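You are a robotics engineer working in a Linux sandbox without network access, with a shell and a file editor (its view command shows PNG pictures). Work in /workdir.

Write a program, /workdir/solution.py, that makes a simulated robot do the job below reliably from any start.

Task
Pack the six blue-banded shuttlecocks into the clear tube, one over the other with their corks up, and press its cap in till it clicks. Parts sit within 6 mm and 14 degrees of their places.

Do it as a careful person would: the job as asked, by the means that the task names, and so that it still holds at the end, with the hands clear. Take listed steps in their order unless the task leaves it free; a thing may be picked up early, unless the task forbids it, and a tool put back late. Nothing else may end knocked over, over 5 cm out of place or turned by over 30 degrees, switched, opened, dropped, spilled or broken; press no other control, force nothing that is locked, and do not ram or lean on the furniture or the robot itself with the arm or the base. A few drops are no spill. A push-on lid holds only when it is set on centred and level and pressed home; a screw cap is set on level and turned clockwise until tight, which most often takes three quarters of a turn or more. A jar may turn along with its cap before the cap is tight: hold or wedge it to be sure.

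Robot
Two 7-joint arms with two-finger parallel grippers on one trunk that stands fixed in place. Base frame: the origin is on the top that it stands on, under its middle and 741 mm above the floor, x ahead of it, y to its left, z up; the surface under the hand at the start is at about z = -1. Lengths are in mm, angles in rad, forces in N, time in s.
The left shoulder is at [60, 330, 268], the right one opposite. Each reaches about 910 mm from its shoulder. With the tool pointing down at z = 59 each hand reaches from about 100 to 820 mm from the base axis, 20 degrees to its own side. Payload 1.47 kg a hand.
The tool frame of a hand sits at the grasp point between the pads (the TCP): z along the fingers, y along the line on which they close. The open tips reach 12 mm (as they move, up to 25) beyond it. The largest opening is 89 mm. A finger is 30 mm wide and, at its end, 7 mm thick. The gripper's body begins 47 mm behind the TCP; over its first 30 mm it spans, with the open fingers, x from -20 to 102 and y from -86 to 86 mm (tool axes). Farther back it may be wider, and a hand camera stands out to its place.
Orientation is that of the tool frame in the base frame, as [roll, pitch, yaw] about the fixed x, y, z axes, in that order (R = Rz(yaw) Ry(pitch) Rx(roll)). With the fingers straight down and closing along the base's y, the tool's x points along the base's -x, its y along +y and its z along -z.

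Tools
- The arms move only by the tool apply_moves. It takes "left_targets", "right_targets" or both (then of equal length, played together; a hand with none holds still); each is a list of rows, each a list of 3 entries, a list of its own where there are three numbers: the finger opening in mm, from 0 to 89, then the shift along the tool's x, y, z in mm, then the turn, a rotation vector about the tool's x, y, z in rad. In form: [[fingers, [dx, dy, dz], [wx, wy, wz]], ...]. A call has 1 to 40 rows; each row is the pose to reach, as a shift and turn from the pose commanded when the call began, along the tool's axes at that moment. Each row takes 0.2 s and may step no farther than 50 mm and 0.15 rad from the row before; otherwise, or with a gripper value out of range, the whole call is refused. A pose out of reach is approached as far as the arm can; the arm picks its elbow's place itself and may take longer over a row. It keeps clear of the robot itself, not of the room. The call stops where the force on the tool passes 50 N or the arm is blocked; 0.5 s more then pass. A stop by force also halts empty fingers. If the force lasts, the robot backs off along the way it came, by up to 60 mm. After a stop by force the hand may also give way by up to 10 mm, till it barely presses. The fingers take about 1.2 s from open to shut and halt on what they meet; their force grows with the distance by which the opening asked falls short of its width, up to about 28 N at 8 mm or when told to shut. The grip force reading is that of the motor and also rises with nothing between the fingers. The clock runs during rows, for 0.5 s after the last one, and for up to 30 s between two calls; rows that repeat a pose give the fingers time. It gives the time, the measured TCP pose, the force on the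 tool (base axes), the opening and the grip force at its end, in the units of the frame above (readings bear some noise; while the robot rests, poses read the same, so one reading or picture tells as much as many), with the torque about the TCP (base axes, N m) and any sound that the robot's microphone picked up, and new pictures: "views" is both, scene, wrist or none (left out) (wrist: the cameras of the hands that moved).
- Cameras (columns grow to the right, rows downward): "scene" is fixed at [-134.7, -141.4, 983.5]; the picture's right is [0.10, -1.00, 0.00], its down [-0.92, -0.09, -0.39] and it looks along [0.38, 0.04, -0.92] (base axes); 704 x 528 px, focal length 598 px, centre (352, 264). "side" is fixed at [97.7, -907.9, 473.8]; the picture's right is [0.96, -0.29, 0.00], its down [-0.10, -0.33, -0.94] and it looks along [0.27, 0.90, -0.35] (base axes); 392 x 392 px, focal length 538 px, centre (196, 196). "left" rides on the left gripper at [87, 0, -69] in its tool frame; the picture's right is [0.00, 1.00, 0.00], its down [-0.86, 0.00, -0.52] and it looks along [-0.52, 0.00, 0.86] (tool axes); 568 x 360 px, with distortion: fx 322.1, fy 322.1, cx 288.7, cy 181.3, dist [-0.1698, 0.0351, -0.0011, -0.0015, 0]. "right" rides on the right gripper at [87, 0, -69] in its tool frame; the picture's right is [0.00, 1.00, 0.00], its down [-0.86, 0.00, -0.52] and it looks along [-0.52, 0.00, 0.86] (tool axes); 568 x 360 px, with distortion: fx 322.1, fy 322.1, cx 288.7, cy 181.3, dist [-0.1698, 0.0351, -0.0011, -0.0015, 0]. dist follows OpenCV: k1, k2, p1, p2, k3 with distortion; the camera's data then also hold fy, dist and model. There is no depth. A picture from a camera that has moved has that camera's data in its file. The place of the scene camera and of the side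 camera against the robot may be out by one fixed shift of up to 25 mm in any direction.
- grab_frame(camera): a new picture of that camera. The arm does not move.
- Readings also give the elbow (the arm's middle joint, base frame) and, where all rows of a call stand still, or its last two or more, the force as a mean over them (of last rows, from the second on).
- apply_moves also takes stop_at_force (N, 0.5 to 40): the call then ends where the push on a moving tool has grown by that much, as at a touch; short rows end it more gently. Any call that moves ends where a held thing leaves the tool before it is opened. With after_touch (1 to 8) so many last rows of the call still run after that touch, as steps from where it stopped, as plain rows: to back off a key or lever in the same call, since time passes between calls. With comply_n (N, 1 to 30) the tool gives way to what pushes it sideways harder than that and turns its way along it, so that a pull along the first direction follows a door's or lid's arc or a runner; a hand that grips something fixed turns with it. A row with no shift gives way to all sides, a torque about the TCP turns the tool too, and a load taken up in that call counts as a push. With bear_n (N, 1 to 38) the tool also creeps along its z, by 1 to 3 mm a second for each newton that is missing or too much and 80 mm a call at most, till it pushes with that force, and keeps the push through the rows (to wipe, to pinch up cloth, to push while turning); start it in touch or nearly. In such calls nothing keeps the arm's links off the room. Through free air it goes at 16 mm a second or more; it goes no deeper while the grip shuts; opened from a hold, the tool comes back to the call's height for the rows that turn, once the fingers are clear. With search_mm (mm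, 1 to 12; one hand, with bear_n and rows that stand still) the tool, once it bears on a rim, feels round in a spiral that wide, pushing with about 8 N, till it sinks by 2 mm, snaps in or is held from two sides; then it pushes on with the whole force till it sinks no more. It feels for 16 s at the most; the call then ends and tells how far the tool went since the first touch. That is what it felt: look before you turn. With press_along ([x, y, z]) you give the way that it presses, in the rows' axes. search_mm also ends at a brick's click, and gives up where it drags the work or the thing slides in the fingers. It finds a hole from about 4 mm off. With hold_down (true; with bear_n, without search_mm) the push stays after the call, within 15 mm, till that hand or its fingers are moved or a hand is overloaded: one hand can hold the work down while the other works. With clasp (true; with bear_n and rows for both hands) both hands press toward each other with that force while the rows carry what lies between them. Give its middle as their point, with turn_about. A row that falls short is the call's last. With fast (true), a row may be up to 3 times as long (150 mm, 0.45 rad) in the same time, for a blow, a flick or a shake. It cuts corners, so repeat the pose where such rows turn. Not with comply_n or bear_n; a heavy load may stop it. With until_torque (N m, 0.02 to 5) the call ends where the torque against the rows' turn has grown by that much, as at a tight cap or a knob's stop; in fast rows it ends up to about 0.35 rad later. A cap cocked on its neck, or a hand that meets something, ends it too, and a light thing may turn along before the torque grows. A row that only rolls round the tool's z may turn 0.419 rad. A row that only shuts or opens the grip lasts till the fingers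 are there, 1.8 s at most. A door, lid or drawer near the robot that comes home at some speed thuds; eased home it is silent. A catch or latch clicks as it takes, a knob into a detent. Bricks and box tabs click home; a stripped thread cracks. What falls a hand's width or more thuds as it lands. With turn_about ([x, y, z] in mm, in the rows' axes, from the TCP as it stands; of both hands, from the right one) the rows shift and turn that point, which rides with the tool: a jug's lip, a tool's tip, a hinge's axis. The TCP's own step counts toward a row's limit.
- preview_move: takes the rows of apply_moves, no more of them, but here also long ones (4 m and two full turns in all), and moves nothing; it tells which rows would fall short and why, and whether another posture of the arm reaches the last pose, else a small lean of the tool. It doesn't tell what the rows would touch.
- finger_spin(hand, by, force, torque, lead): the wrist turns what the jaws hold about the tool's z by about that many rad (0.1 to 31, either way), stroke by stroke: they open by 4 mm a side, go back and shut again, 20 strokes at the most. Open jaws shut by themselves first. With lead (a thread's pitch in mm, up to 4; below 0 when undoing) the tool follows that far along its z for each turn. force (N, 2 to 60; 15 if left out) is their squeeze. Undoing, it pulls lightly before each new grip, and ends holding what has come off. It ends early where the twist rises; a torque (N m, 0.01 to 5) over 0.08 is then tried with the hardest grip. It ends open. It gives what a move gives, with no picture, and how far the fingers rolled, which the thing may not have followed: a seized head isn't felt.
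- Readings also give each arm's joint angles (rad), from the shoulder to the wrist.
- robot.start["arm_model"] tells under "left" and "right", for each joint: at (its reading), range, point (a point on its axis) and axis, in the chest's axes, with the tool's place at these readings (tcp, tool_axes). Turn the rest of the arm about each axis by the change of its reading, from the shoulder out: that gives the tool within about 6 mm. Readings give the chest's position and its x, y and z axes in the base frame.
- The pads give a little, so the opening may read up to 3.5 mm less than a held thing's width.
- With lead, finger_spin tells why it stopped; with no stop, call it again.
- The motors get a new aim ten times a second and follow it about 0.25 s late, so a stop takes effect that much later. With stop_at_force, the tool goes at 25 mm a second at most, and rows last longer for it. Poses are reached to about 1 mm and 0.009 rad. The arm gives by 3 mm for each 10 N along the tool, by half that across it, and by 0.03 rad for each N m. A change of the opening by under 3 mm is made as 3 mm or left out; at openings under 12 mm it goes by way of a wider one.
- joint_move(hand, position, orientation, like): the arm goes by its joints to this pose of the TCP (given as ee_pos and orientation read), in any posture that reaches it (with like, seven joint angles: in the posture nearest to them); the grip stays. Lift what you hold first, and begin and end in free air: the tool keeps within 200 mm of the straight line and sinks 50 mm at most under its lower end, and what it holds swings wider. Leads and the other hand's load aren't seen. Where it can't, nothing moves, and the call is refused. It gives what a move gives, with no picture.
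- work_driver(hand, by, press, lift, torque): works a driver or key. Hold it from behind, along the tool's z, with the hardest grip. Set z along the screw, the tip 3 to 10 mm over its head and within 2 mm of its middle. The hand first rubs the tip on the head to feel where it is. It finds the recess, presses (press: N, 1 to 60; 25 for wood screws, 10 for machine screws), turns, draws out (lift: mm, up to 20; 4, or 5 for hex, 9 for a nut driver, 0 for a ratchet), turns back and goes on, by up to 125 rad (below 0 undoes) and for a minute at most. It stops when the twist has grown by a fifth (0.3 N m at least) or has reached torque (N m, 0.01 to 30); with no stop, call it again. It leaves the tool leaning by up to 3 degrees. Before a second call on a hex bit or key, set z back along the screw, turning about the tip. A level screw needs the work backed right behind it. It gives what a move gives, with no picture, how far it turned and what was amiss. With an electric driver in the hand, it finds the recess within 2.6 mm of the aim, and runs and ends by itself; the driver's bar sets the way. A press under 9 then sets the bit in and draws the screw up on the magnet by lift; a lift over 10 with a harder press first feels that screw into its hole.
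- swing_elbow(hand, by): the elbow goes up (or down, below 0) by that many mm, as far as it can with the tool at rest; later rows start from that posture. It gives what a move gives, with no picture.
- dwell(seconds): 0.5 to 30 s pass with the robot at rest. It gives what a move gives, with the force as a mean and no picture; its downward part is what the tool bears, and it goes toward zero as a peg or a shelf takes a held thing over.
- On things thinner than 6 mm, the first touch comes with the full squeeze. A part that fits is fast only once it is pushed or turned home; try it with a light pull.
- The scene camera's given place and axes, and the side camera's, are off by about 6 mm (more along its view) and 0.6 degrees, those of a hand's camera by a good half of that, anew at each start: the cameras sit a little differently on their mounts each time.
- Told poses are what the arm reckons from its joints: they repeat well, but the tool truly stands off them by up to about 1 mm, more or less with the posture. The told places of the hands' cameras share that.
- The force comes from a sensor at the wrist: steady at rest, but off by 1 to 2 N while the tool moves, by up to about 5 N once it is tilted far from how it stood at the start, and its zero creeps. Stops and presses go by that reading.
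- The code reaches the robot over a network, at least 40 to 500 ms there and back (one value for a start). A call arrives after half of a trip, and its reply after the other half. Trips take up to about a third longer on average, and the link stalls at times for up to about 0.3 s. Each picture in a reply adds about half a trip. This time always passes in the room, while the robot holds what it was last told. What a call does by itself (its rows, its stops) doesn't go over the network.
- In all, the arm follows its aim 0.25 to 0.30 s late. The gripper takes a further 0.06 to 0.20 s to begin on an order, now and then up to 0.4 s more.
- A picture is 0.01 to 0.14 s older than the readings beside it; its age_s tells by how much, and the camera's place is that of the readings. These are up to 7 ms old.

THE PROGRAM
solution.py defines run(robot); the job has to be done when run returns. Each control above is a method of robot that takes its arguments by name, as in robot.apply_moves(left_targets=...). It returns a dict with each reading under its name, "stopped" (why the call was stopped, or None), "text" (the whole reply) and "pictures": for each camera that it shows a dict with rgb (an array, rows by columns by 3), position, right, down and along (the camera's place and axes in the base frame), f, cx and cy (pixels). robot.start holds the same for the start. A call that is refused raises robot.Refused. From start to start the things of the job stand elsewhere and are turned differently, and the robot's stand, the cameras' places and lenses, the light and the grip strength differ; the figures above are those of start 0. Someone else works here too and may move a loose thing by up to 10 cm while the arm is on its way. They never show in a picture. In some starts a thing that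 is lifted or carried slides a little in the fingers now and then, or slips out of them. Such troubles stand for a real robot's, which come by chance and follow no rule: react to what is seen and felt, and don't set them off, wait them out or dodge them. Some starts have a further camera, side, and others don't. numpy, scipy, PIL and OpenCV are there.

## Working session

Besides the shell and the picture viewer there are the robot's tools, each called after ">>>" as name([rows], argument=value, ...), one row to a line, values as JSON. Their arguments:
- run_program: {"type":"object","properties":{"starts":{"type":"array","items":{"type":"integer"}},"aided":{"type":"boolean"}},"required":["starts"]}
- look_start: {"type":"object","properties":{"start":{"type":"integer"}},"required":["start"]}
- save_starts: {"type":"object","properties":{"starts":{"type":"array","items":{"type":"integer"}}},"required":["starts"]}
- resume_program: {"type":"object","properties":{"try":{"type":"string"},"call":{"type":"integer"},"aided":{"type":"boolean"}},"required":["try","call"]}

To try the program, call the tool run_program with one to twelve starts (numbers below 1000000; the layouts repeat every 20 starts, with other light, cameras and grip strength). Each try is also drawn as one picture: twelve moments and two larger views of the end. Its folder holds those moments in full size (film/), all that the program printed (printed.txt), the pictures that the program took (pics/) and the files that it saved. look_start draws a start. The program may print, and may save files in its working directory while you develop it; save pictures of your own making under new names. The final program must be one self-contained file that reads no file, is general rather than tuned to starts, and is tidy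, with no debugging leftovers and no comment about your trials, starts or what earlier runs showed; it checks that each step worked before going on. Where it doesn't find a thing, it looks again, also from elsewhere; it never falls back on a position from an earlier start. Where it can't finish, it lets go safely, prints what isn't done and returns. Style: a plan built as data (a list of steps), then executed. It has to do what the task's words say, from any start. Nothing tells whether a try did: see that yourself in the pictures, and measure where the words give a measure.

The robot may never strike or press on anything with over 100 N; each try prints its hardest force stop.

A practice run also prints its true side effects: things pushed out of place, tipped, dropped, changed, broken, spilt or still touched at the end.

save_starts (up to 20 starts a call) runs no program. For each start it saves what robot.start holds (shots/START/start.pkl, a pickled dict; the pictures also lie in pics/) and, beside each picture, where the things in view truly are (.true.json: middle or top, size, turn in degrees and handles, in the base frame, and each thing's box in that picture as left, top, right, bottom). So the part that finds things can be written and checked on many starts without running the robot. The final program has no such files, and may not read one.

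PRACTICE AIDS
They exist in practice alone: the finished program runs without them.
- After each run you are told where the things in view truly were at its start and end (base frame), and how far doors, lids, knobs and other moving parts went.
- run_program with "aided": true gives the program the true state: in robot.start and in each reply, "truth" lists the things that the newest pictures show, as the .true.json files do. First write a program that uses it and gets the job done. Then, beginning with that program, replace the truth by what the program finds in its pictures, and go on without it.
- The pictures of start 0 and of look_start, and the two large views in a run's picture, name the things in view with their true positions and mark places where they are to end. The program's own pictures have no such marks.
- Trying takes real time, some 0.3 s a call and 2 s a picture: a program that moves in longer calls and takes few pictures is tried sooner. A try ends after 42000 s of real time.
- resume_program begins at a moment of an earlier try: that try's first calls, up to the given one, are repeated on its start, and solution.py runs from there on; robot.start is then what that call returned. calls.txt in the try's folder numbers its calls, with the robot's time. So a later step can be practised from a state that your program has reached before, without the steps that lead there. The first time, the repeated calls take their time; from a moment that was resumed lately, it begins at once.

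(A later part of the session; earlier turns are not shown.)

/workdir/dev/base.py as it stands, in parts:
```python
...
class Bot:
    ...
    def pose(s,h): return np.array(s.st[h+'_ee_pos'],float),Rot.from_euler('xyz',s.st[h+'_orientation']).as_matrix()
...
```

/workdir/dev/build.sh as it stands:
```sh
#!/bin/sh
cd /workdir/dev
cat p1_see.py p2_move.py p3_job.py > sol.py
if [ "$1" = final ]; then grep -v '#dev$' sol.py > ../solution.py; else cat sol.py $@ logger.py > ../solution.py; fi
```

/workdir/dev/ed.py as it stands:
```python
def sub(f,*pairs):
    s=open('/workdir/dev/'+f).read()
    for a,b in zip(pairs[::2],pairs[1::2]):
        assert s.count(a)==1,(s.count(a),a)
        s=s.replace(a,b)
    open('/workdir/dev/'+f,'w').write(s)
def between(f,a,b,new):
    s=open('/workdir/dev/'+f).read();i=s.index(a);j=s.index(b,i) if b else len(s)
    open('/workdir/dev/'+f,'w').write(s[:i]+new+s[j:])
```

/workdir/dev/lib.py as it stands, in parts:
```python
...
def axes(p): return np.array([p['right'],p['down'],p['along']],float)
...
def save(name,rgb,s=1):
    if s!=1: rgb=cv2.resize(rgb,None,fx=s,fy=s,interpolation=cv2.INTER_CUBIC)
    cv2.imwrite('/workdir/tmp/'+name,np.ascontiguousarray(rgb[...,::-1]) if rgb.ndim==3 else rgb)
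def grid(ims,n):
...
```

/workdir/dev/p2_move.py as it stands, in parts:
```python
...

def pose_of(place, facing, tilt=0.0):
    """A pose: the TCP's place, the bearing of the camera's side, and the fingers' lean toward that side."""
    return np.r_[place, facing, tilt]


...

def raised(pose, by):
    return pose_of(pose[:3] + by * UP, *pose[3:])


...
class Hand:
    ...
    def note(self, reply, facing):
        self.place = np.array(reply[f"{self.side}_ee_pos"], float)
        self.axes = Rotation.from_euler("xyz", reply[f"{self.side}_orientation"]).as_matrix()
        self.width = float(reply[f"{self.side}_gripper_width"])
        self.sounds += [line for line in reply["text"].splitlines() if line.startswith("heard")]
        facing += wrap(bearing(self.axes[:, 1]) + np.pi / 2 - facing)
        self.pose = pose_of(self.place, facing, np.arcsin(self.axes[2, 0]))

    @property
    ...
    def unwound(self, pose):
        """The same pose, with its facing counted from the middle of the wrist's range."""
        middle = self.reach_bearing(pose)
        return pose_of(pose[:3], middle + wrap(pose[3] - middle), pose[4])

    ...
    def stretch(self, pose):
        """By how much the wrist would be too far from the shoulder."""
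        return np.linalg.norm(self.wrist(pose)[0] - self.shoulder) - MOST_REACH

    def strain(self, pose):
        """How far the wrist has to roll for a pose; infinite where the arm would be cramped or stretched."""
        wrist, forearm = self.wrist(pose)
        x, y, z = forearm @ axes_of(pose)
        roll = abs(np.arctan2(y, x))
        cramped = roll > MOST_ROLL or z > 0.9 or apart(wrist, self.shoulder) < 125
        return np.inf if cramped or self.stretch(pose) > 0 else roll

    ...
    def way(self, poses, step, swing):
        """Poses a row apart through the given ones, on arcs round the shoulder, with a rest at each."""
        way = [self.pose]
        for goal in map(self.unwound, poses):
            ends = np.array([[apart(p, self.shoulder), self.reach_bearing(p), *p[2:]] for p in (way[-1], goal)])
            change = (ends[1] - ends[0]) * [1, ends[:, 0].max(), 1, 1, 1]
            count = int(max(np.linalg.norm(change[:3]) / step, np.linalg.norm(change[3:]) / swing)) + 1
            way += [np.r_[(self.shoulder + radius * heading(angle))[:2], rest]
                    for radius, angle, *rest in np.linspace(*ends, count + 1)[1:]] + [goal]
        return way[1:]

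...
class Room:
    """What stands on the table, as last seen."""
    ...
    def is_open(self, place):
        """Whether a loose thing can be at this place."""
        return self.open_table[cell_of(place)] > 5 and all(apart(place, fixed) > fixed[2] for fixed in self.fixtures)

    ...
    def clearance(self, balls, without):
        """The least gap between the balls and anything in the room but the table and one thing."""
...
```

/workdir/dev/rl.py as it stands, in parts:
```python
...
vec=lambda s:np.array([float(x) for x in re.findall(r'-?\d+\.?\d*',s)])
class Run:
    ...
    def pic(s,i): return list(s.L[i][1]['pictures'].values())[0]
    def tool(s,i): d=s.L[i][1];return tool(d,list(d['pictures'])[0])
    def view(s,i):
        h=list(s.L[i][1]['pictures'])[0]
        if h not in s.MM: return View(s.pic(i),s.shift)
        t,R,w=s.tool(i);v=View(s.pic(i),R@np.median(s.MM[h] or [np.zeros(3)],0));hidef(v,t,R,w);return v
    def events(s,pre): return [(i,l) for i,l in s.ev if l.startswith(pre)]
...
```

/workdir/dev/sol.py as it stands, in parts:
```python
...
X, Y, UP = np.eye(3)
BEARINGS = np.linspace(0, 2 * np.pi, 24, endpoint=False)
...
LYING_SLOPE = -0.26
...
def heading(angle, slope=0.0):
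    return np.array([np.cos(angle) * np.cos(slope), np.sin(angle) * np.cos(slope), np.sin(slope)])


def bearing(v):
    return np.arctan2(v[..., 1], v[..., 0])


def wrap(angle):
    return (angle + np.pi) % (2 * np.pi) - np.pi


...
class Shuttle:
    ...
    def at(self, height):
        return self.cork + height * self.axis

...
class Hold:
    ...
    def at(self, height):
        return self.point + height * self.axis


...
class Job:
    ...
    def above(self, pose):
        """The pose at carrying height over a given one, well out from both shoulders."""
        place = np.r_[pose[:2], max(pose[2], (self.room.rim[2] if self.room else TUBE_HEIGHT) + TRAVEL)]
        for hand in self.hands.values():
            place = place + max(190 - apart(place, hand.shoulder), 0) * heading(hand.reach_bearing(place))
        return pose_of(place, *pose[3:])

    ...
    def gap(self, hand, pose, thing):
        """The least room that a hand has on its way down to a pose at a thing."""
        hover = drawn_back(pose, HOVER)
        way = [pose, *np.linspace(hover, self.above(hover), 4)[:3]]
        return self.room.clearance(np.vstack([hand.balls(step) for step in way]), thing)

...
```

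>>> run_program(starts=[18,21,22,23,24,25], aided=true)

```text
start 18: the program ran to its end; ended at 444 s after 240 calls; force stops 0; side effects: club tube tipped; club shuttle green was pushed out of place; club shuttle blue is still touched; picture: runs/025_start18/film.png
truly, at the start (base frame, mm): 
truly, at the end (base frame, mm): blue-banded shuttlecock middle [210.0, 212.0, 19.0], turned -127.0 degrees; blue-banded shuttlecock middle [107.0, 163.0, 136.0], turned -57.0 degrees; blue-banded shuttlecock middle [371.0, -25.0, 72.0], turned -78.0 degrees; blue-banded shuttlecock middle [229.0, 195.0, 22.0], turned -118.0 degrees; blue-banded shuttlecock middle [248.0, 179.0, 23.0], turned -128.0 degrees; blue-banded shuttlecock middle [372.0, -26.0, 47.0], turned -59.0 degrees; blue tube cap middle [145.0, -90.0, 10.0], turned -76.0 degrees; clear tube middle [213.0, 207.0, 33.0], turned -130.0 degrees; flight feather middle [259.0, 308.0, 33.0], turned 9.0 degrees; flight feather middle [255.0, 341.0, 33.0], turned 9.0 degrees; flight feather middle [249.0, 371.0, 33.0], turned 9.0 degrees; flight feather middle [318.0, 319.0, 33.0], turned 9.0 degrees; flight feather middle [244.0, 403.0, 33.0], turned 9.0 degrees; flight feather middle [314.0, 351.0, 33.0], turned 9.0 degrees; flight feather middle [308.0, 382.0, 33.0], turned 9.0 degrees; green-banded shuttlecock middle [422.0, 191.0, 39.0], turned 0.0 degrees
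pack shuttlecock 2: INJECTED drop in row 3
pack shuttlecock 4: INJECTED drop in row 2
pack shuttlecock 4: the shuttlecock is not to be seen in the fingers
pack shuttlecock 4: the stack has not grown
pack shuttlecock 4: a pose is out of reach
pack shuttlecock 4: a pose is out of reach
Not done: pack shuttlecock 4; pack shuttlecock 5; pack shuttlecock 6; check the stack; straighten the stack; set the cap on the tu

start 21: the program ran to its end; ended at 432 s after 192 calls; force stops 0; side effects: none; picture: runs/025_start21/film.png
truly, at the start (base frame, mm): 
truly, at the end (base frame, mm): blue-banded shuttlecock middle [311.0, -140.0, 50.0], turned -153.0 degrees; blue-banded shuttlecock middle [269.0, 61.0, 16.0], turned 35.0 degrees; blue-banded shuttlecock middle [311.0, -138.0, 99.0], turned 15.0 degrees; blue-banded shuttlecock middle [310.0, -139.0, 74.0], turned 56.0 degrees; blue-banded shuttlecock middle [354.0, -215.0, 15.0], turned -57.0 degrees; blue-banded shuttlecock middle [310.0, -137.0, 124.0], turned -45.0 degrees; blue tube cap middle [184.0, -114.0, 9.0], turned 125.0 degrees; bare shuttlecock head middle [416.0, 402.0, 48.0], turned -103.0 degrees; spoilt feather middle [394.0, -625.0, 11.0], turned -103.0 degrees; spoilt feather middle [417.0, -635.0, 11.0], turned -100.0 degrees; waste tray middle [422.0, -647.0, 23.0], turned -103.0 degrees; flight feather middle [352.0, 306.0, 32.0], turned -13.0 degrees; spoilt feather middle [432.0, -643.0, 11.0], turned -103.0 degrees; green-banded shuttlecock middle [176.0, -338.0, 38.0], turned 132.0 degrees; spoilt feather middle [454.0, -652.0, 11.0], turned -100.0 degrees; flight feather middle [412.0, 293.0, 32.0], turned -13.0 degrees
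pack shuttlecock 1: INJECTED drop in row 2
pack shuttlecock 5: INJECTED drop in row 4
pack shuttlecock 5: no hand has room to get there
pack shuttlecock 5: no hand has room to get there
pack shuttlecock 5: no hand has room to get there
pack shuttlecock 5: no hand has room to get there
Not done: pack shuttlecock 5; pack shuttlecock 6; check the stack; straighten the stack; set the cap on the tube; press the cap in

start 22: the program ran to its end; ended at 546 s after 273 calls; force stops 0; side effects: none; picture: runs/025_start22/film.png
truly, at the start (base frame, mm): 
truly, at the end (base frame, mm): blue-banded shuttlecock middle [348.0, -111.0, 73.0], turned 175.0 degrees; blue-banded shuttlecock middle [347.0, -112.0, 173.0], turned 63.0 degrees; blue-banded shuttlecock middle [347.0, -113.0, 148.0], turned 29.0 degrees; blue-banded shuttlecock middle [347.0, -113.0, 98.0], turned 147.0 degrees; blue-banded shuttlecock middle [347.0, -112.0, 48.0], turned 177.0 degrees; blue-banded shuttlecock middle [347.0, -113.0, 123.0], turned -47.0 degrees; blue tube cap middle [347.0, -112.0, 234.0], turned -152.0 degrees; leaflet middle [513.0, 456.0, 126.0], turned -85.0 degrees; bare shuttlecock head middle [275.0, 433.0, 47.0], turned -85.0 degrees; green-banded shuttlecock middle [283.0, -344.0, 36.0], turned 150.0 degrees; flight feather middle [306.0, 329.0, 31.0], turned 5.0 degrees; flight feather middle [245.0, 323.0, 31.0], turned 5.0 degrees; flight feather middle [308.0, 297.0, 31.0], turned 5.0 degrees
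pack shuttlecock 2: INJECTED drop in row 1
pack shuttlecock 5: INJECTED drop in row 6
set the cap on the tube: the fingers did not shut on it as they should
Done: the shuttlecocks are packed and the cap has clicked home.

start 23: the program ran to its end; ended at 458 s after 190 calls; force stops 0; side effects: none; picture: runs/025_start23/film.png
truly, at the start (base frame, mm): 
truly, at the end (base frame, mm): blue-banded shuttlecock middle [343.0, 28.0, 72.0], turned -62.0 degrees; blue-banded shuttlecock middle [266.0, 252.0, 13.0], turned -32.0 degrees; blue-banded shuttlecock middle [342.0, 27.0, 122.0], turned 18.0 degrees; blue-banded shuttlecock middle [343.0, 27.0, 47.0], turned 78.0 degrees; blue-banded shuttlecock middle [456.0, 90.0, 13.0], turned -7.0 degrees; blue-banded shuttlecock middle [342.0, 28.0, 97.0], turned -95.0 degrees; blue tube cap middle [146.0, 117.0, 6.0], turned -171.0 degrees; leaflet middle [479.0, 603.0, 125.0], turned -82.0 degrees; flight feather middle [278.0, 467.0, 29.0], turned 8.0 degrees; bare shuttlecock head middle [243.0, 569.0, 46.0], turned -82.0 degrees; flight feather middle [282.0, 435.0, 29.0], turned 8.0 degrees; flight feather middle [288.0, 403.0, 29.0], turned 8.0 degrees; flight feather middle [218.0, 457.0, 29.0], turned 8.0 degrees; flight feather middle [223.0, 425.0, 29.0], turned 8.0 degrees; flight feather middle [291.0, 371.0, 29.0], turned 8.0 degrees; flight feather middle [228.0, 395.0, 29.0], turned 8.0 degrees
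pack shuttlecock 1: INJECTED drop in row 6
pack shuttlecock 5: INJECTED drop in row 8
pack shuttlecock 5: no hand has room to get there
pack shuttlecock 5: no hand has room to get there
pack shuttlecock 5: no hand has room to get there
pack shuttlecock 5: no hand has room to get there
Not done: pack shuttlecock 5; pack shuttlecock 6; check the stack; straighten the stack; set the cap on the tube; press the cap in

start 24: the program ran to its end; ended at 420 s after 197 calls; force stops 0; side effects: none; picture: runs/025_start24/film.png
truly, at the start (base frame, mm): 
truly, at the end (base frame, mm): blue-banded shuttlecock middle [311.0, 33.0, 17.0], turned -125.0 degrees; blue-banded shuttlecock middle [376.0, -75.0, 127.0], turned -70.0 degrees; blue-banded shuttlecock middle [411.0, 264.0, 17.0], turned 121.0 degrees; blue-banded shuttlecock middle [376.0, -74.0, 77.0], turned 131.0 degrees; blue-banded shuttlecock middle [376.0, -75.0, 52.0], turned -97.0 degrees; blue-banded shuttlecock middle [376.0, -75.0, 102.0], turned -51.0 degrees; blue tube cap middle [129.0, -93.0, 11.0], turned -170.0 degrees; leaflet middle [451.0, 511.0, 130.0], turned -76.0 degrees; bare shuttlecock head middle [220.0, 452.0, 50.0], turned -76.0 degrees; flight feather middle [266.0, 354.0, 34.0], turned 14.0 degrees; green-banded shuttlecock middle [349.0, -315.0, 40.0], turned 159.0 degrees; flight feather middle [273.0, 323.0, 34.0], turned 14.0 degrees; flight feather middle [207.0, 338.0, 34.0], turned 14.0 degrees; flight feather middle [282.0, 292.0, 34.0], turned 14.0 degrees; flight feather middle [215.0, 307.0, 34.0], turned 14.0 degrees
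pack shuttlecock 3: INJECTED drop in row 7
pack shuttlecock 4: INJECTED drop in row 2
pack shuttlecock 5: no hand has room to get there
pack shuttlecock 5: no hand has room to get there
pack shuttlecock 5: no hand has room to get there
pack shuttlecock 5: no hand has room to get there
pack shuttlecock 5: no hand has room to get there
Not done: pack shuttlecock 5; pack shuttlecock 6; check the stack; straighten the stack; set the cap on the tube; press the cap in

start 25: the program ran to its end; ended at 625 s after 319 calls; force stops 0; side effects: none; picture: runs/025_start25/film.png
truly, at the start (base frame, mm): 
truly, at the end (base frame, mm): blue-banded shuttlecock middle [342.0, -149.0, 147.0], turned -176.0 degrees; blue-banded shuttlecock middle [341.0, -149.0, 122.0], turned -123.0 degrees; blue-banded shuttlecock middle [340.0, -149.0, 97.0], turned 57.0 degrees; blue-banded shuttlecock middle [340.0, -148.0, 72.0], turned 110.0 degrees; blue-banded shuttlecock middle [340.0, -148.0, 47.0], turned -131.0 degrees; blue-banded shuttlecock middle [342.0, -149.0, 172.0], turned -16.0 degrees; blue tube cap middle [341.0, -149.0, 234.0], turned 40.0 degrees; bare shuttlecock head middle [368.0, 401.0, 46.0], turned -95.0 degrees; green-banded shuttlecock middle [236.0, -366.0, 35.0], turned 140.0 degrees; flight feather middle [318.0, 297.0, 30.0], turned -5.0 degrees; flight feather middle [379.0, 293.0, 30.0], turned -5.0 degrees
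pack shuttlecock 2: INJECTED drop in row 4
pack shuttlecock 4: INJECTED drop in row 1
pack shuttlecock 5: a pose is out of reach
Done: the shuttlecocks are packed and the cap has clicked home.
```

```bash
cd /workdir/dev; ./rep.sh 025; sed -n '/== pack shuttlecock 3/,$p' ../runs/025_start18/full.txt | grep -v " pic \|      cap \|look_into\|look_from\|mount\|park" | sed 's/ q \[[^]]*\]//' | cut -c1-200 | head -90
```

```text
025_start18 r r r r l r2 r r2 r2 | lean - 1 1 0 1 1 - 3 3 2 | dz 6 sc 0.41 | catch [] STUCKSTUCK | swing 13.5 slide 4 sh 0.46 | thr 0.91 | seat [] short 
025_start21 r2 r r4 r r r | lean - - 1 2 0 1 1 1 1 1 | dz 9 sc 0.38 | catch []  | swing 0.4 slide 1 sh 0.67 | thr 0.91 | seat [] short 
025_start22 r r r l r r r r r l10 l9 l r r | lean - 1 1 1 1 2 1 1 1 0 1 | dz 6 sc 0.78 | catch []  | swing 0.6 slide 1 sh 0.76 | thr 0.95 | seat [-0.0, 1.1]  
025_start23 r2 r r r l l4 | lean - - 1 2 2 1 0 1 0 1 | dz 6 sc 0.37 | catch []  | swing 0.6 slide 0 sh 0.78 | thr 0.94 | seat [] short 
025_start24 r2 r r r r r | lean - 1 1 1 6 6 1 1 1 1 1 | dz 6 sc 0.90 | catch []  | swing 0.2 slide 1 sh 0.79 | thr 0.98 | seat []  
025_start25 r r l l r r r r r10 l10 l9 l r r l10 l9 l r3 r3 r | lean - 1 1 3 2 0 2 3 6 5 6 3 | dz 4 sc 0.68 | catch []  | swing 0.7 slide 1 sh 0.75 | thr 0.92 | seat [0.8, 0.8] short 
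== pack shuttlecock 3
      chose right [214.   70.   77.9] [1.31, 0.0] 1025 of 126 gap 47 roll 0.1
   # 77 155.9 pick_shuttle/hover_at_best r [214.2, 69.2, 127.7] f1.30 t-0.00 F [-0.3, 0.0, -0.1] w 44.5 
      fit [215.3  69.2  65.9] [ 1.3 -0.8  0. ] [0.0, 0.96, 0.37]
   # 79 157.8 pick_shuttle/take r [215.4, 69.7, 90.6] f1.31 t-0.00 F [-0.4, -0.6, 0.2] w 44.5 
   # 80 160.1 pick_shuttle/take r [215.0, 68.9, 77.4] f1.31 t0.00 F [-0.2, 0.1, 0.0] w 44.5 
   # 81 162.3 take/grip r [215.0, 68.9, 77.3] f1.31 t0.00 F [0.0, 0.1, 0.1] w 26.5 
   # 82 166.2 pack_next/insert r [373.4, -26.1, 335.5] f0.77 t0.01 F [-0.2, -0.2, -0.2] w 26.5 
      held [-0.1 -0.4  0.1] 0.82
      rim off [-0.6 -0.3  0. ]
   # 84 167.6 pack_next/insert r [372.1, -25.8, 324.8] f0.77 t0.01 F [0.0, -0.4, 0.3] w 26.5 
   # 85 168.7 pack_next/insert r [372.4, -25.7, 319.2] f0.77 t0.01 F [0.0, -0.4, 0.2] w 26.5 
   # 86 171.3 pack_next/insert r [372.3, -25.7, 301.0] f0.77 t0.01 F [0.0, -0.3, -0.1] w 26.5 
      entry 0.0 [-0.3  0.  10.2]
   # 87 175.4 pack_next/insert r [372.0, -24.5, 223.4] f0.77 t0.01 F [0.1, 0.2, 0.1] w 26.5 
   # 88 178.1 pack_next/insert r [373.0, -26.5, 215.3] f0.77 t0.01 F [0.0, -0.4, 0.0] w 26.5 
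      release [ 0.7 -0.8  0. ] -12.6
   # 89 179.6 release/grip r [372.9, -26.4, 215.4] f0.78 t0.01 F [-0.3, -0.4, 0.0] w 31.7 
   # 90 181.2 release/lift_and_inspect r [372.3, -26.5, 230.8] f0.78 t0.01 F [0.2, -0.2, 0.0] w 31.7 
   # 91 182.7 release/lift_and_inspect r [373.1, -26.8, 285.8] f0.78 t0.02 F [0.0, -0.2, -0.1] w 31.7 
      top [  0.   -1.2 -98. ] 1.03
== pack shuttlecock 4
      chose left [378.  234.   77.9] [6.02, 0.0] 1007 of 90 gap 66 roll 0.0
   # 98 197.0 pick_shuttle/hover_at_best l [377.2, 233.2, 127.9] f-0.26 t0.00 F [0.1, 0.2, 0.1] w 44.5 
      fit [379.6 232.9  65.9] [ 1.6 -1.1  0. ] [0.0, 0.91, 0.41]
   # 100 199.3 pick_shuttle/take l [379.7, 233.1, 90.6] f-0.26 t0.00 F [-0.2, 0.3, -0.5] w 44.5 
   # 101 201.5 pick_shuttle/take l [379.9, 232.7, 77.1] f-0.26 t-0.00 F [-0.1, 0.2, -0.3] w 44.5 
   # 102 203.6 take/grip l [380.1, 232.7, 77.4] f-0.26 t0.00 F [-0.2, 0.0, -0.2] w 25.9 
   # 103 206.9 pack_next/insert l [379.7, 233.3, 265.5] f-0.26 t-0.00 F [0.2, 0.3, -0.5] w 21.6 
pack shuttlecock 4: INJECTED drop in row 2
   # 104 208.2 carry_out/free_hand l [379.3, 232.2, 339.7] f-0.26 t0.00 F [0.1, 0.3, -0.2] w 21.6 
      top [  0.   -1.2 -98. ] 1.08
      shuttle [ 490.  -272.    65.9] [0. 0. 1.] 0.62 2.39
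      shuttle [200.  172.   65.9] [0. 0. 1.] 0.61 2.35
      shuttle [ 324.  -262.    65.9] [0. 0. 1.] -0.21 1.84
      shuttle [366.  226.   65.9] [0. 0. 1.] 0.19 1.28
      shuttle [362.  100.   65.9] [0. 0. 1.] -0.12 1.14
      chose right [367.5 223.4  77.6] [5.24, -0.25] 1005 of 87 gap 42 roll 1.8
   # 118 239.6 pick_shuttle/hover_at_best r [373.4, 213.1, 125.8] f-1.04 t-0.26 F [0.3, -0.2, 0.1] w 44.8 
      fit [366.7 231.7  65.9] [0.7 5.7 0. ] [0.0, 1.0, 0.51]
   # 120 241.5 pick_shuttle/take r [369.2, 226.1, 89.3] f-1.05 t-0.25 F [-0.1, -0.1, -0.2] w 44.8 
   # 121 243.9 pick_shuttle/take r [368.8, 229.6, 78.1] f-1.04 t-0.25 F [-0.2, 0.1, 0.3] w 44.8 
   # 122 245.9 take/grip r [368.9, 229.5, 78.1] f-1.04 t-0.25 F [0.3, -0.5, 0.1] w 26.8 
   # 123 251.6 pack_next/insert r [375.2, -23.7, 335.4] f0.77 t-0.25 F [0.0, -0.3, 0.2] w 26.5 
      held [ 0.1 -1.2 -0.4] 0.79
      rim off [-1.2 -0.6  0. ]
   # 125 253.0 pack_next/insert r [374.7, -23.9, 326.0] f0.78 t-0.22 F [0.2, -0.3, -0.1] w 26.5 
   # 126 254.0 pack_next/insert r [373.9, -24.1, 320.9] f0.78 t-0.23 F [0.3, -0.2, 0.0] w 26.5 
   # 127 256.9 pack_next/insert r [374.2, -24.1, 301.3] f0.77 t-0.22 F [-0.6, -0.5, -0.1] w 26.5 
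      entry 0.0 [ 0.4 -0.6 11. ]
   # 128 260.1 pack_next/insert r [374.8, -24.3, 248.9] f0.76 t-0.23 F [0.3, 0.1, -0.4] w 25.9 ['TOUCH']
      release STUCK -63.40725414540114
   # 129 262.8 pack_next/insert r [374.4, -24.4, 336.9] f0.77 t-0.24 F [-0.1, -0.3, -0.2] w 25.9 
      held [ 0.5 -4.1  0.3] 0.68
      rim off None
   # 131 264.2 pack_next/insert r [373.0, -25.7, 327.2] f0.77 t-0.15 F [0.0, -0.2, 0.5] w 25.9 
   # 132 265.4 pack_next/insert r [373.0, -26.3, 320.4] f0.77 t-0.15 F [-0.1, -0.2, 0.0] w 25.6 
   # 133 268.0 pack_next/insert r [373.2, -24.9, 302.8] f0.77 t-0.16 F [0.1, -0.2, -0.1] w 25.6 
      entry -2.0 [ 0.7 -0.4 10.1]
   # 134 269.4 pack_next/insert r [373.7, -24.8, 296.2] f0.77 t-0.16 F [-0.4, -0.2, -0.5] w 25.6 ['TOUCH']
      release STUCK -16.705487735547138
   # 135 271.2 pack_next/insert r [373.0, -25.2, 336.8] f0.76 t-0.16 F [-0.1, -0.3, -0.2] w 25.6 
      held [  3.8 -13.5  -0.3] 0.46
pack shuttlecock 4: the shuttlecock is not to be seen in the fingers
   # 137 277.0 carry_out/free_hand r [374.6, 218.8, 125.9] f-1.04 t-0.25 F [-0.2, 0.0, 0.0] w 25.6 
   # 138 278.5 free_hand/let_go_at r [368.8, 229.8, 90.9] f-1.05 t-0.25 F [0.2, -0.1, 0.0] w 25.6 
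   # 139 280.0 free_hand/let_go_at r [368.9, 229.8, 86.7] f-1.05 t-0.25 F [-0.3, -0.3, 0.1] w 25.6 ['TOUCH']
   # 140 281.5 let_go_at/grip r [369.1, 229.8, 86.8] f-1.05 t-0.25 F [0.0, 0.3, -0.1] w 45.2 
   # 141 283.2 free_hand/let_go_at r [374.3, 218.8, 135.1] f-1.05 t-0.25 F [0.4, -0.1, -0.1] w 45.2 
   # 142 285.2 carry_out/free_hand r [373.9, 219.1, 340.5] f-1.05 t-0.25 F [0.1, -0.1, -0.4] w 45.2 
      top [ 15. -20.  -8.] 0.41
      shuttle [ 484.  -268.    65.9] [0. 0. 1.] 0.59 2.43
      shuttle [106.  170.   65.9] [0. 0. 1.] 0.49 2.03
      shuttle [418.  194.   65.9] [0. 0. 1.] -0.14 1.45
      shuttle [350.  256.   65.9] [0. 0. 1.] 0.22 1.42
      shuttle [ 322.  -262.    65.9] [0. 0. 1.] -0.24 1.26
      shuttle [190.  234.    6.7] [-0.7  0.7 -0.3] 0.61 0.85
      chose right [ 484.  -268.    77.9] [0.26, 0.0] 1025 of 78 gap 92 roll 0.1
   # 157 323.1 pick_shuttle/hover_at_best r [483.8, -268.0, 127.4] f0.26 t-0.00 F [-0.3, -0.4, -0.3] w 45.2 
      fit [ 485.6 -267.5   65.9] [1.6 0.5 0. ] [0.0, 0.99, 0.34]
   # 159 325.0 pick_shuttle/take r [486.0, -267.1, 89.9] f0.26 t0.00 F [-0.1, -0.3, -0.2] w 45.2 
   # 160 327.0 pick_shuttle/take r [485.6, -267.6, 78.1] f0.26 t0.00 F [-0.4, -0.6, 0.0] w 45.2 
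   # 161 329.2 take/grip r [485.3, -267.9, 78.0] f0.26 t-0.00 F [-0.2, -0.4, -0.2] w 26.8 
   # 162 333.5 pack_next/insert r [374.0, -25.9, 336.9] f0.77 t0.00 F [0.2, -0.6, -0.1] w 26.8 
      held [ 0.6 -0.  -0.2] 0.78
      rim off None
   # 164 334.9 pack_next/insert r [373.1, -25.3, 326.9] f0.77 t0.00 F [0.1, -0.5, -0.6] w 26.8 
   # 165 336.0 pack_next/insert r [373.1, -25.0, 320.3] f0.78 t0.00 F [-0.1, -0.5, -0.3] w 26.8 
   # 166 338.7 pack_next/insert r [373.5, -25.7, 302.8] f0.77 t-0.01 F [0.0, -0.5, -0.1] w 26.8 
      entry 0.0 [-0.5 -0.1  9.8]
```

View /workdir/runs/025_start18/film.png

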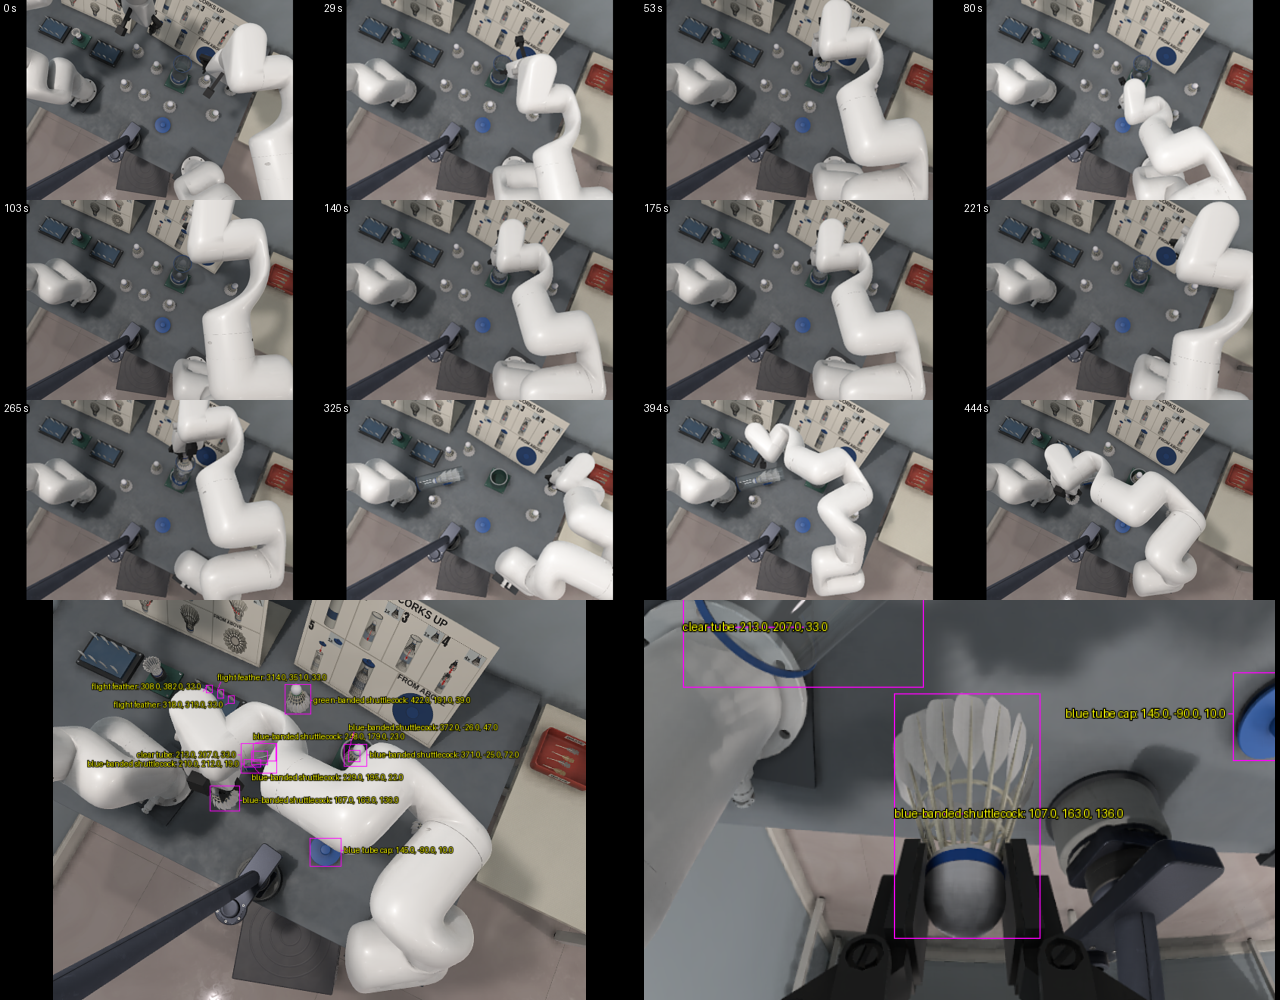

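```bash
cd /workdir/dev; cat > t23.py <<'P'
from rl import *
r=Run('025_start18')
E=r.events('held [');ims=[]
for i,l in E[3:6]:
    print(i,l,r.tool(i)[0]);d=r.L[i][1]
    for t in d.get('truth',[]):
        if 'tube' in str(t) and 'cap' not in str(t) or 'blue-b' in str(t) and t.get('middle',[0,0,0])[2]>45: print('   ',{k:v for k,v in t.items() if k!='box'})
    ims.append(r.pic(i)['rgb'])
lib.save('a.png',lib.grid(ims,2))
P
python t23.py; grep -n "# 12[6-9] \|# 13[0-5] " ../runs/025_start18/full.txt | cut -c1-220; grep -c STUCK ../runs/0*/full.txt | grep -v ":0"
```

```text
35 held [ 0.1 -1.2 -0.4] 0.79 [375.2 -23.7 335.4]
36 held [ 0.5 -4.1  0.3] 0.68 [374.4 -24.4 336.9]
37 held [  3.8 -13.5  -0.3] 0.46 [373.  -25.2 336.8]
195:   # 126 254.0 pack_next/insert r [373.9, -24.1, 320.9] f0.78 t-0.23 F [0.3, -0.2, 0.0] w 26.5 q [ 0.   0.1  0.8  1.7 -0.1  1.6  0. ] 
196:   # 127 256.9 pack_next/insert r [374.2, -24.1, 301.3] f0.77 t-0.22 F [-0.6, -0.5, -0.1] w 26.5 q [ 0.   0.1  0.8  1.7 -0.   1.6  0. ] 
198:   # 128 260.1 pack_next/insert r [374.8, -24.3, 248.9] f0.76 t-0.23 F [0.3, 0.1, -0.4] w 25.9 q [ 0.1  0.1  0.8  1.9 -0.1  1.4  0.1] ['TOUCH']
200:   # 129 262.8 pack_next/insert r [374.4, -24.4, 336.9] f0.77 t-0.24 F [-0.1, -0.3, -0.2] w 25.9 q [ 0.1  0.1  0.7  1.6 -0.1  1.7  0. ] 
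201:   # 130 pic 36 pack_next/insert ['right']
204:   # 131 264.2 pack_next/insert r [373.0, -25.7, 327.2] f0.77 t-0.15 F [0.0, -0.2, 0.5] w 25.9 q [ 0.  -0.   0.7  1.7  0.   1.6 -0. ] 
205:   # 132 265.4 pack_next/insert r [373.0, -26.3, 320.4] f0.77 t-0.15 F [-0.1, -0.2, 0.0] w 25.6 q [ 0.  -0.   0.7  1.8  0.   1.5 -0. ] 
206:   # 133 268.0 pack_next/insert r [373.2, -24.9, 302.8] f0.77 t-0.16 F [0.1, -0.2, -0.1] w 25.6 q [ 0.  -0.   0.7  1.8  0.   1.5 -0. ] 
208:   # 134 269.4 pack_next/insert r [373.7, -24.8, 296.2] f0.77 t-0.16 F [-0.4, -0.2, -0.5] w 25.6 q [ 0.  -0.   0.7  1.8  0.   1.5  0. ] ['TOUCH']
210:   # 135 271.2 pack_next/insert r [373.0, -25.2, 336.8] f0.76 t-0.16 F [-0.1, -0.3, -0.2] w 25.6 q [ 0.  -0.   0.7  1.7  0.   1.6  0. ] 
../runs/025_start18/full.txt:2
```

View /workdir/tmp/a.png

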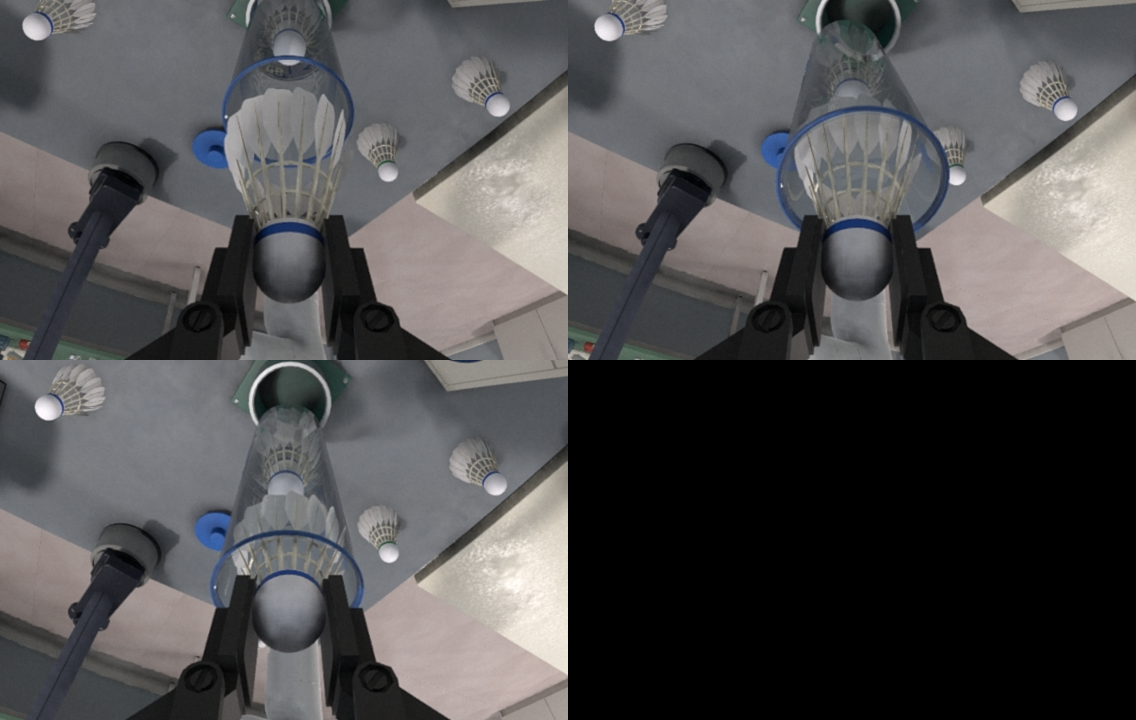

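```bash
cd /workdir/dev; for s in 21 23 24; do echo == $s; grep "      shuttle\|^pack\|preview" ../runs/025_start$s/full.txt | tail -14 | cut -c1-230; done; grep -B12 "out of reach$" ../runs/025_start25/full.txt | cut -c1-330; grep "      fit\|chose" ../runs/025_start2[25]/full.txt | cut -c12-140 | tail -34
```

```text
== 21
      shuttle [ 368.  -190.     6.1] [ 0.5  0.8 -0.3] 1.45 2.36
      shuttle [348.  -18.   65.3] [0. 0. 1.] -0.18 1.4
      shuttle [ 178.  -338.    65.3] [0. 0. 1.] -0.18 1.18
pack shuttlecock 5: no hand has room to get there
      shuttle [296.   50.    6.1] [ 0.9 -0.3 -0.3] 1.94 2.73
      shuttle [ 368.  -190.     6.1] [ 0.5  0.8 -0.3] 1.1 1.96
      shuttle [348.  -18.   65.3] [0. 0. 1.] -0.22 1.45
      shuttle [ 168.  -338.    65.3] [0. 0. 1.] -0.28 1.29
pack shuttlecock 5: no hand has room to get there
      shuttle [296.   50.    6.1] [ 0.9 -0.3 -0.3] 1.9 2.72
      shuttle [ 368.  -190.     6.1] [ 0.5  0.8 -0.3] 1.49 2.28
      shuttle [348.  -18.   65.3] [0. 0. 1.] -0.24 1.55
      shuttle [ 172.  -340.    65.3] [0. 0. 1.] 0.06 1.48
pack shuttlecock 5: no hand has room to get there
== 23
      shuttle [286.  274.    3.4] [ 0.5  0.8 -0.3] 0.65 1.33
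      shuttle [444.   62.    3.4] [-0.3 -0.9 -0.3] 0.68 1.06
      shuttle [314.  194.    3.4] [ 0.8 -0.5 -0.3] 0.01 0.4
pack shuttlecock 5: no hand has room to get there
      shuttle [ 288.  -206.    62.6] [0. 0. 1.] -0.24 1.97
      shuttle [286.  274.    3.4] [ 0.5  0.8 -0.3] 0.69 1.3
      shuttle [332.  156.   62.6] [0. 0. 1.] -0.15 1.19
      shuttle [446.   62.    3.4] [-0.3 -0.9 -0.3] 0.7 1.02
pack shuttlecock 5: no hand has room to get there
      shuttle [ 288.  -206.    62.6] [0. 0. 1.] -0.23 1.91
      shuttle [286.  274.    3.4] [ 0.5  0.8 -0.3] 0.63 1.28
      shuttle [332.  156.   62.6] [0. 0. 1.] -0.12 1.12
      shuttle [444.   62.    3.4] [-0.3 -0.9 -0.3] 0.71 1.05
pack shuttlecock 5: no hand has room to get there
== 24
      shuttle [ 352.  -314.    68.5] [0. 0. 1.] -0.21 1.87
      shuttle [396.  292.    9.3] [-0.5  0.8 -0.3] 0.55 1.32
      shuttle [356.   52.   68.5] [0. 0. 1.] -0.09 0.81
pack shuttlecock 5: no hand has room to get there
      shuttle [336.   10.    9.3] [ 0.7 -0.7 -0.3] 1.26 2.57
      shuttle [ 348.  -318.    68.5] [0. 0. 1.] -0.34 2.28
      shuttle [394.  290.    9.3] [-0.5  0.8 -0.3] 0.5 1.27
      shuttle [356.   52.   68.5] [0. 0. 1.] -0.05 0.65
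pack shuttlecock 5: no hand has room to get there
      shuttle [332.   14.    9.3] [ 0.7 -0.7 -0.3] 1.28 2.38
      shuttle [ 348.  -314.    68.5] [0. 0. 1.] -0.22 1.96
      shuttle [394.  292.    9.3] [-0.5  0.8 -0.3] 0.5 1.23
      shuttle [352.   50.   68.5] [0. 0. 1.] -0.06 0.7
pack shuttlecock 5: no hand has room to get there
   # 147 279.5 take/grip r [305.2, 40.6, 20.4] f-3.09 t-0.00 F [0.5, -0.3, -0.1] w 26.2 q [ 0.7  0.3  0.3  2.3 -0.2  0.5 -2.1] 
      chose right [325.2  69.9  20.9] [0.52, 0.0] 2041 of 8 gap 26 roll 0.5
   # 149 288.2 set_down/hover_at_best r [325.6, 69.3, 70.7] f0.52 t0.00 F [0.4, 0.1, -0.2] w 26.2 q [ 0.6  0.3  0.4  2.2 -0.2  0.7  0.6] 
   # 150 289.6 set_down/let_go_at r [324.7, 70.2, 33.6] f0.52 t0.00 F [0.5, -0.2, -0.5] w 26.2 q [ 0.6  0.4  0.4  2.2 -0.3  0.6  0.7] 
   # 151 291.6 set_down/let_go_at r [325.8, 69.5, 22.1] f0.52 t0.00 F [0.5, -0.3, -0.6] w 26.2 q [ 0.6  0.4  0.4  2.2 -0.3  0.6  0.7] 
   # 152 293.0 let_go_at/grip r [325.8, 69.5, 22.0] f0.52 t0.00 F [0.2, 0.0, -0.3] w 45.1 q [ 0.6  0.4  0.4  2.2 -0.3  0.6  0.7] 
   # 153 294.6 set_down/let_go_at r [325.7, 69.6, 72.4] f0.52 t0.00 F [0.5, -0.2, -0.4] w 45.1 q [ 0.6  0.3  0.4  2.2 -0.2  0.7  0.6] 
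      chose right [318.8  66.2  20.1] [0.52, 0.95] 1019 of 5 gap 41 roll 2.1
   # 155 301.0 pick_shuttle/hover_at_best r [283.2, 46.0, 49.1] f0.52 t0.94 F [0.5, -0.5, -1.3] w 45.1 q [-0.6 -1.1  2.   2.8 -0.  -0.6  1.4] 
   # 156 pic 39 pack_next/pick_shuttle ['right']
      fit [333.3  69.1   5. ] [ 3.6 -3.4  0. ] [-2.65, 1.0, 0.54]
   # 157 302.0 pick_shuttle/take r [284.8, 46.5, 48.5] f0.52 t0.94 F [0.4, -0.6, -1.7] w 45.1 q [-0.6 -1.1  2.   2.8 -0.  -0.6  1.4] ["right hand out of reach, approached as far as the arm can: row 1 (row 1: the arm would meet the robot's body; short by 10.0 mm and 0.017 rad)"]
pack shuttlecock 5: a pose is out of reach
_start22/full.txt:      chose right [202.  -42.   31.2] [1.05, 0.0] 1025 of 134 gap 43 roll 0.1
_start25/full.txt:      chose right [ 322.  -262.    75.7] [0.52, 0.0] 1015 of 33 gap 16 roll 0.3
_start25/full.txt:      fit [ 322.4 -258.7   63.7] [0.4 3.3 0. ] [0.0, 1.0, 0.43]
_start25/full.txt:      chose right [230.  -82.   75.7] [1.57, 0.0] 1023 of 95 gap 26 roll 0.6
_start25/full.txt:      fit [235.9 -81.7  63.7] [5.9 0.3 0. ] [0.0, 0.96, 0.44]
_start25/full.txt:      chose left [ 188.  -202.    75.7] [4.45, 0.0] 1006 of 61 gap 38 roll 0.5
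_start25/full.txt:      fit [ 190.5 -198.6   63.7] [2.5 3.4 0. ] [0.0, 1.0, 0.42]
_start25/full.txt:      chose left [358.   88.   75.7] [5.5, 0.0] 1025 of 124 gap 40 roll 0.1
_start25/full.txt:      fit [362.6  91.2  63.7] [4.6 3.2 0. ] [0.0, 0.95, 0.38]
_start25/full.txt:      chose right [ 344.  -418.    75.7] [6.02, 0.0] 1007 of 74 gap 54 roll 0.0
_start25/full.txt:      fit [ 346.4 -413.8   63.7] [2.4 4.2 0. ] [0.0, 1.0, 0.4]
_start25/full.txt:      chose right [246.  114.   75.7] [1.57, 0.0] 1011 of 34 gap 12 roll 0.4
_start25/full.txt:      fit [249.6 113.3  63.7] [ 3.6 -0.7  0. ] [0.0, 0.98, 0.42]
_start25/full.txt:      chose right [306.8  46.7  19.5] [2.88, 0.0] 989 of 3 gap 46 roll 1.9
_start25/full.txt:      fit [300.1  40.5   4.5] [-1.9 -7.5  0. ] [0.04, 1.0, 0.57]
_start25/full.txt:      chose right [325.2  69.9  20.9] [0.52, 0.0] 2041 of 8 gap 26 roll 0.5
_start25/full.txt:      chose right [318.8  66.2  20.1] [0.52, 0.95] 1019 of 5 gap 41 roll 2.1
_start25/full.txt:      fit [333.3  69.1   5. ] [ 3.6 -3.4  0. ] [-2.65, 1.0, 0.54]
_start25/full.txt:      chose left [319.1  59.7  19.6] [0.52, 0.95] 999 of 5 gap 35 roll 2.4
_start25/full.txt:      fit [333.4  69.5   4.5] [3.4 3.5 0. ] [-2.64, 1.0, 0.54]
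_start25/full.txt:      chose left [322.4  96.3  72.3] [6.02, -0.88] 1025 of 96 gap 37 roll 0.2
_start25/full.txt:      chose left [305.  101.   75.7] [5.5, 0.0] 1025 of 146 gap 61 roll 0.0
_start25/full.txt:      fit [305.4 101.5  63.7] [0.4 0.5 0. ] [0.0, 0.92, 0.4]
_start25/full.txt:      chose right [ 444.8 -459.3   19.5] [6.02, 0.0] 977 of 1 gap 54 roll 0.1
_start25/full.txt:      fit [ 440.9 -452.5    4.5] [0.9 5.5 0. ] [-0.17, 1.0, 0.47]
_start25/full.txt:      chose right [239.1 -10.3  20.2] [1.05, 0.0] 2016 of 34 gap 50 roll 0.0
_start25/full.txt:      chose left [242.8  -3.8  20.1] [-2.09, 0.95] 1000 of 4 gap 35 roll 2.3
_start25/full.txt:      fit [237.  -13.4   5. ] [0.5 1.3 0. ] [1.05, 1.0, 0.54]
_start25/full.txt:      chose left [235.3  -2.5  71.7] [4.45, -0.88] 1025 of 96 gap 35 roll 0.3
_start25/full.txt:      chose left [240.   15.   75.7] [5.24, 0.0] 1025 of 147 gap 44 roll 0.0
_start25/full.txt:      fit [239.4  16.3  63.7] [-0.6  1.3  0. ] [0.0, 0.98, 0.41]
_start25/full.txt:      chose right [121.  -85.2  33.5] [0.26, -0.3] 1001 of 60 gap 27 roll 0.7
_start25/full.txt:      chose right [241.   17.9  33.5] [1.05, -0.3] 2042 of 202 gap 72 roll 0.0
_start25/full.txt:      chose right [240.   15.   30.2] [1.05, 0.0] 1025 of 163 gap 63 roll 0.0
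```

```bash
cd /workdir/dev; python - <<'P'
from ed import *
between('p2_move.py','def pose_of','def raised','''def pose_of(place, facing, tilt=0.0, bank=0.0):
    """A pose: the TCP's place, the bearing of the camera's side, and the fingers' lean toward it and sideways."""
    return np.r_[place, facing, tilt, bank]


def axes_of(pose):
    facing, tilt, bank = pose[3:]
    y, z = heading(facing - np.pi / 2), heading(facing, tilt - np.pi / 2)
    return np.column_stack([heading(facing, tilt), np.cos(bank) * y + np.sin(bank) * z,
                            np.cos(bank) * z - np.sin(bank) * y])


def pose_with(point, place, *angles):
    """The pose that brings a point of the tool's frame to a place."""
    return pose_of(place - axes_of(pose_of(place, *angles)) @ point, *angles)


''')
sub('p2_move.py','''        facing += wrap(bearing(self.axes[:, 1]) + np.pi / 2 - facing)
        self.pose = pose_of(self.place, facing, np.arcsin(self.axes[2, 0]))
''','''        facing += wrap(bearing(self.axes[:, 0]) - facing)
        self.pose = pose_of(self.place, facing, np.arcsin(self.axes[2, 0]), np.arctan2(*-self.axes[2, 1:]))
''','wrap(pose[3] - middle), pose[4])','wrap(pose[3] - middle), *pose[4:])','ends[:, 0].max(), 1, 1, 1]','ends[:, 0].max(), 1, 1, 1, 1]')
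P
./build.sh; cat > t24.py <<'P'
from rl import *
import sol as S,os
class Rb: pass
def mkjob(name):
    r=Run(name);rb=Rb();rb.start=r.L[0][1];job=S.Job(rb)
    job.room=room=S.Room(r.rim,[r.view(i) for i in(1,2,3)],[h.shoulder for h in job.hands.values()])
    E=r.events('shuttle');sh=[vec(l) for i,l in E if i==E[0][0]]
    job.all=[S.Shuttle(s[:3],UP,s[6]) for s in sh]
    job.spots=np.mean(list(itertools.combinations_with_replacement([np.r_[s[:2],room.table] for s in sh],2)),axis=1)
    room.shuttles=[s for s in job.all if s.blueness<0];room.cap=np.r_[vec(r.events('cap votes')[0][1])[:2],room.table+9.5]
    return job
def samples(job,n,rng):
    room=job.room;blue=[s for s in job.all if s.blueness>0]
    while n:
        b=blue[rng.integers(len(blue))];u=rng.uniform()*(rng.uniform()<.4)
        m=b.cork*(1-u)+room.rim*u+rng.normal(0,45,3);ax=heading(rng.uniform(0,7),LYING_SLOPE)
        s=S.Shuttle(np.r_[(m+30*ax)[:2],room.table+12.8],ax,1)
        if room.clearance(np.array([np.r_[s.cork,10],np.r_[s.at(-60),25]]),None)>0 and room.is_open(s.cork): n-=1;yield s
if __name__=='__main__':
  rng=np.random.default_rng(1);T=[]
  for d in sorted(glob.glob('../runs/017_*')+glob.glob('../runs/024_*')):
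    job=mkjob(os.path.basename(d))
    for s in samples(job,10,rng):
        f=bearing(-s.axis);row=[]
        def best(opts):
            g=-99
            for fa,t,b in opts:
                p=S.pose_with(np.array([5*np.cos(fa-f)-10*np.sin(t),0,16]),s.cork,fa,t,b)
                for h in job.hands.values():
                    if np.isfinite(h.strain(p)) and h.stretch(job.above(p))<0: g=max(g,job.gap(h,p,None))
            return g
        ft=[(f,t) for t in(-.5,-.25,0,.3,.6,.95)]+[(f+np.pi,t) for t in(-.55,-.3,0,.25,.5)]
        row.append(best([(f,.95,0),(f,0,0),(f+np.pi,0,0)]))
        row.append(best([(a,t,0) for a,t in ft]) if row[-1]<15 else row[-1])
        row.append(best([(a,t,b) for a,t in ft for b in(0,-.3,.3)]) if row[1]<15 else row[1])
        row.append(best([(a+y,t,0) for a,t in ft for y in(0,-.35,.35)]) if row[1]<15 else row[1])
        row.append(best([(a+y,t,b) for a,t in ft for y in(0,-.35,.35) for b in(0,-.3,.3)]) if row[2]<15 else row[2])
        row.append(best([(a,t,0) for a in BEARINGS for t in(-.55,-.3,0,.3,.6)]) if row[1]<15 else row[1])
        T.append(row)
  T=np.array(T);print('now tilt bank yaw both any');print((T>2).mean(0),(T>8).mean(0),(T>-8).mean(0))
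P
time python t24.py
```

```text
now tilt bank yaw both any
[0.61 0.75 0.87 0.85 0.91 0.96] [0.57 0.69 0.79 0.75 0.84 0.9 ] [0.77 0.87 0.95 0.95 0.97 0.99]
real	0m19.952s
user	0m19.496s
sys	0m0.534s
```

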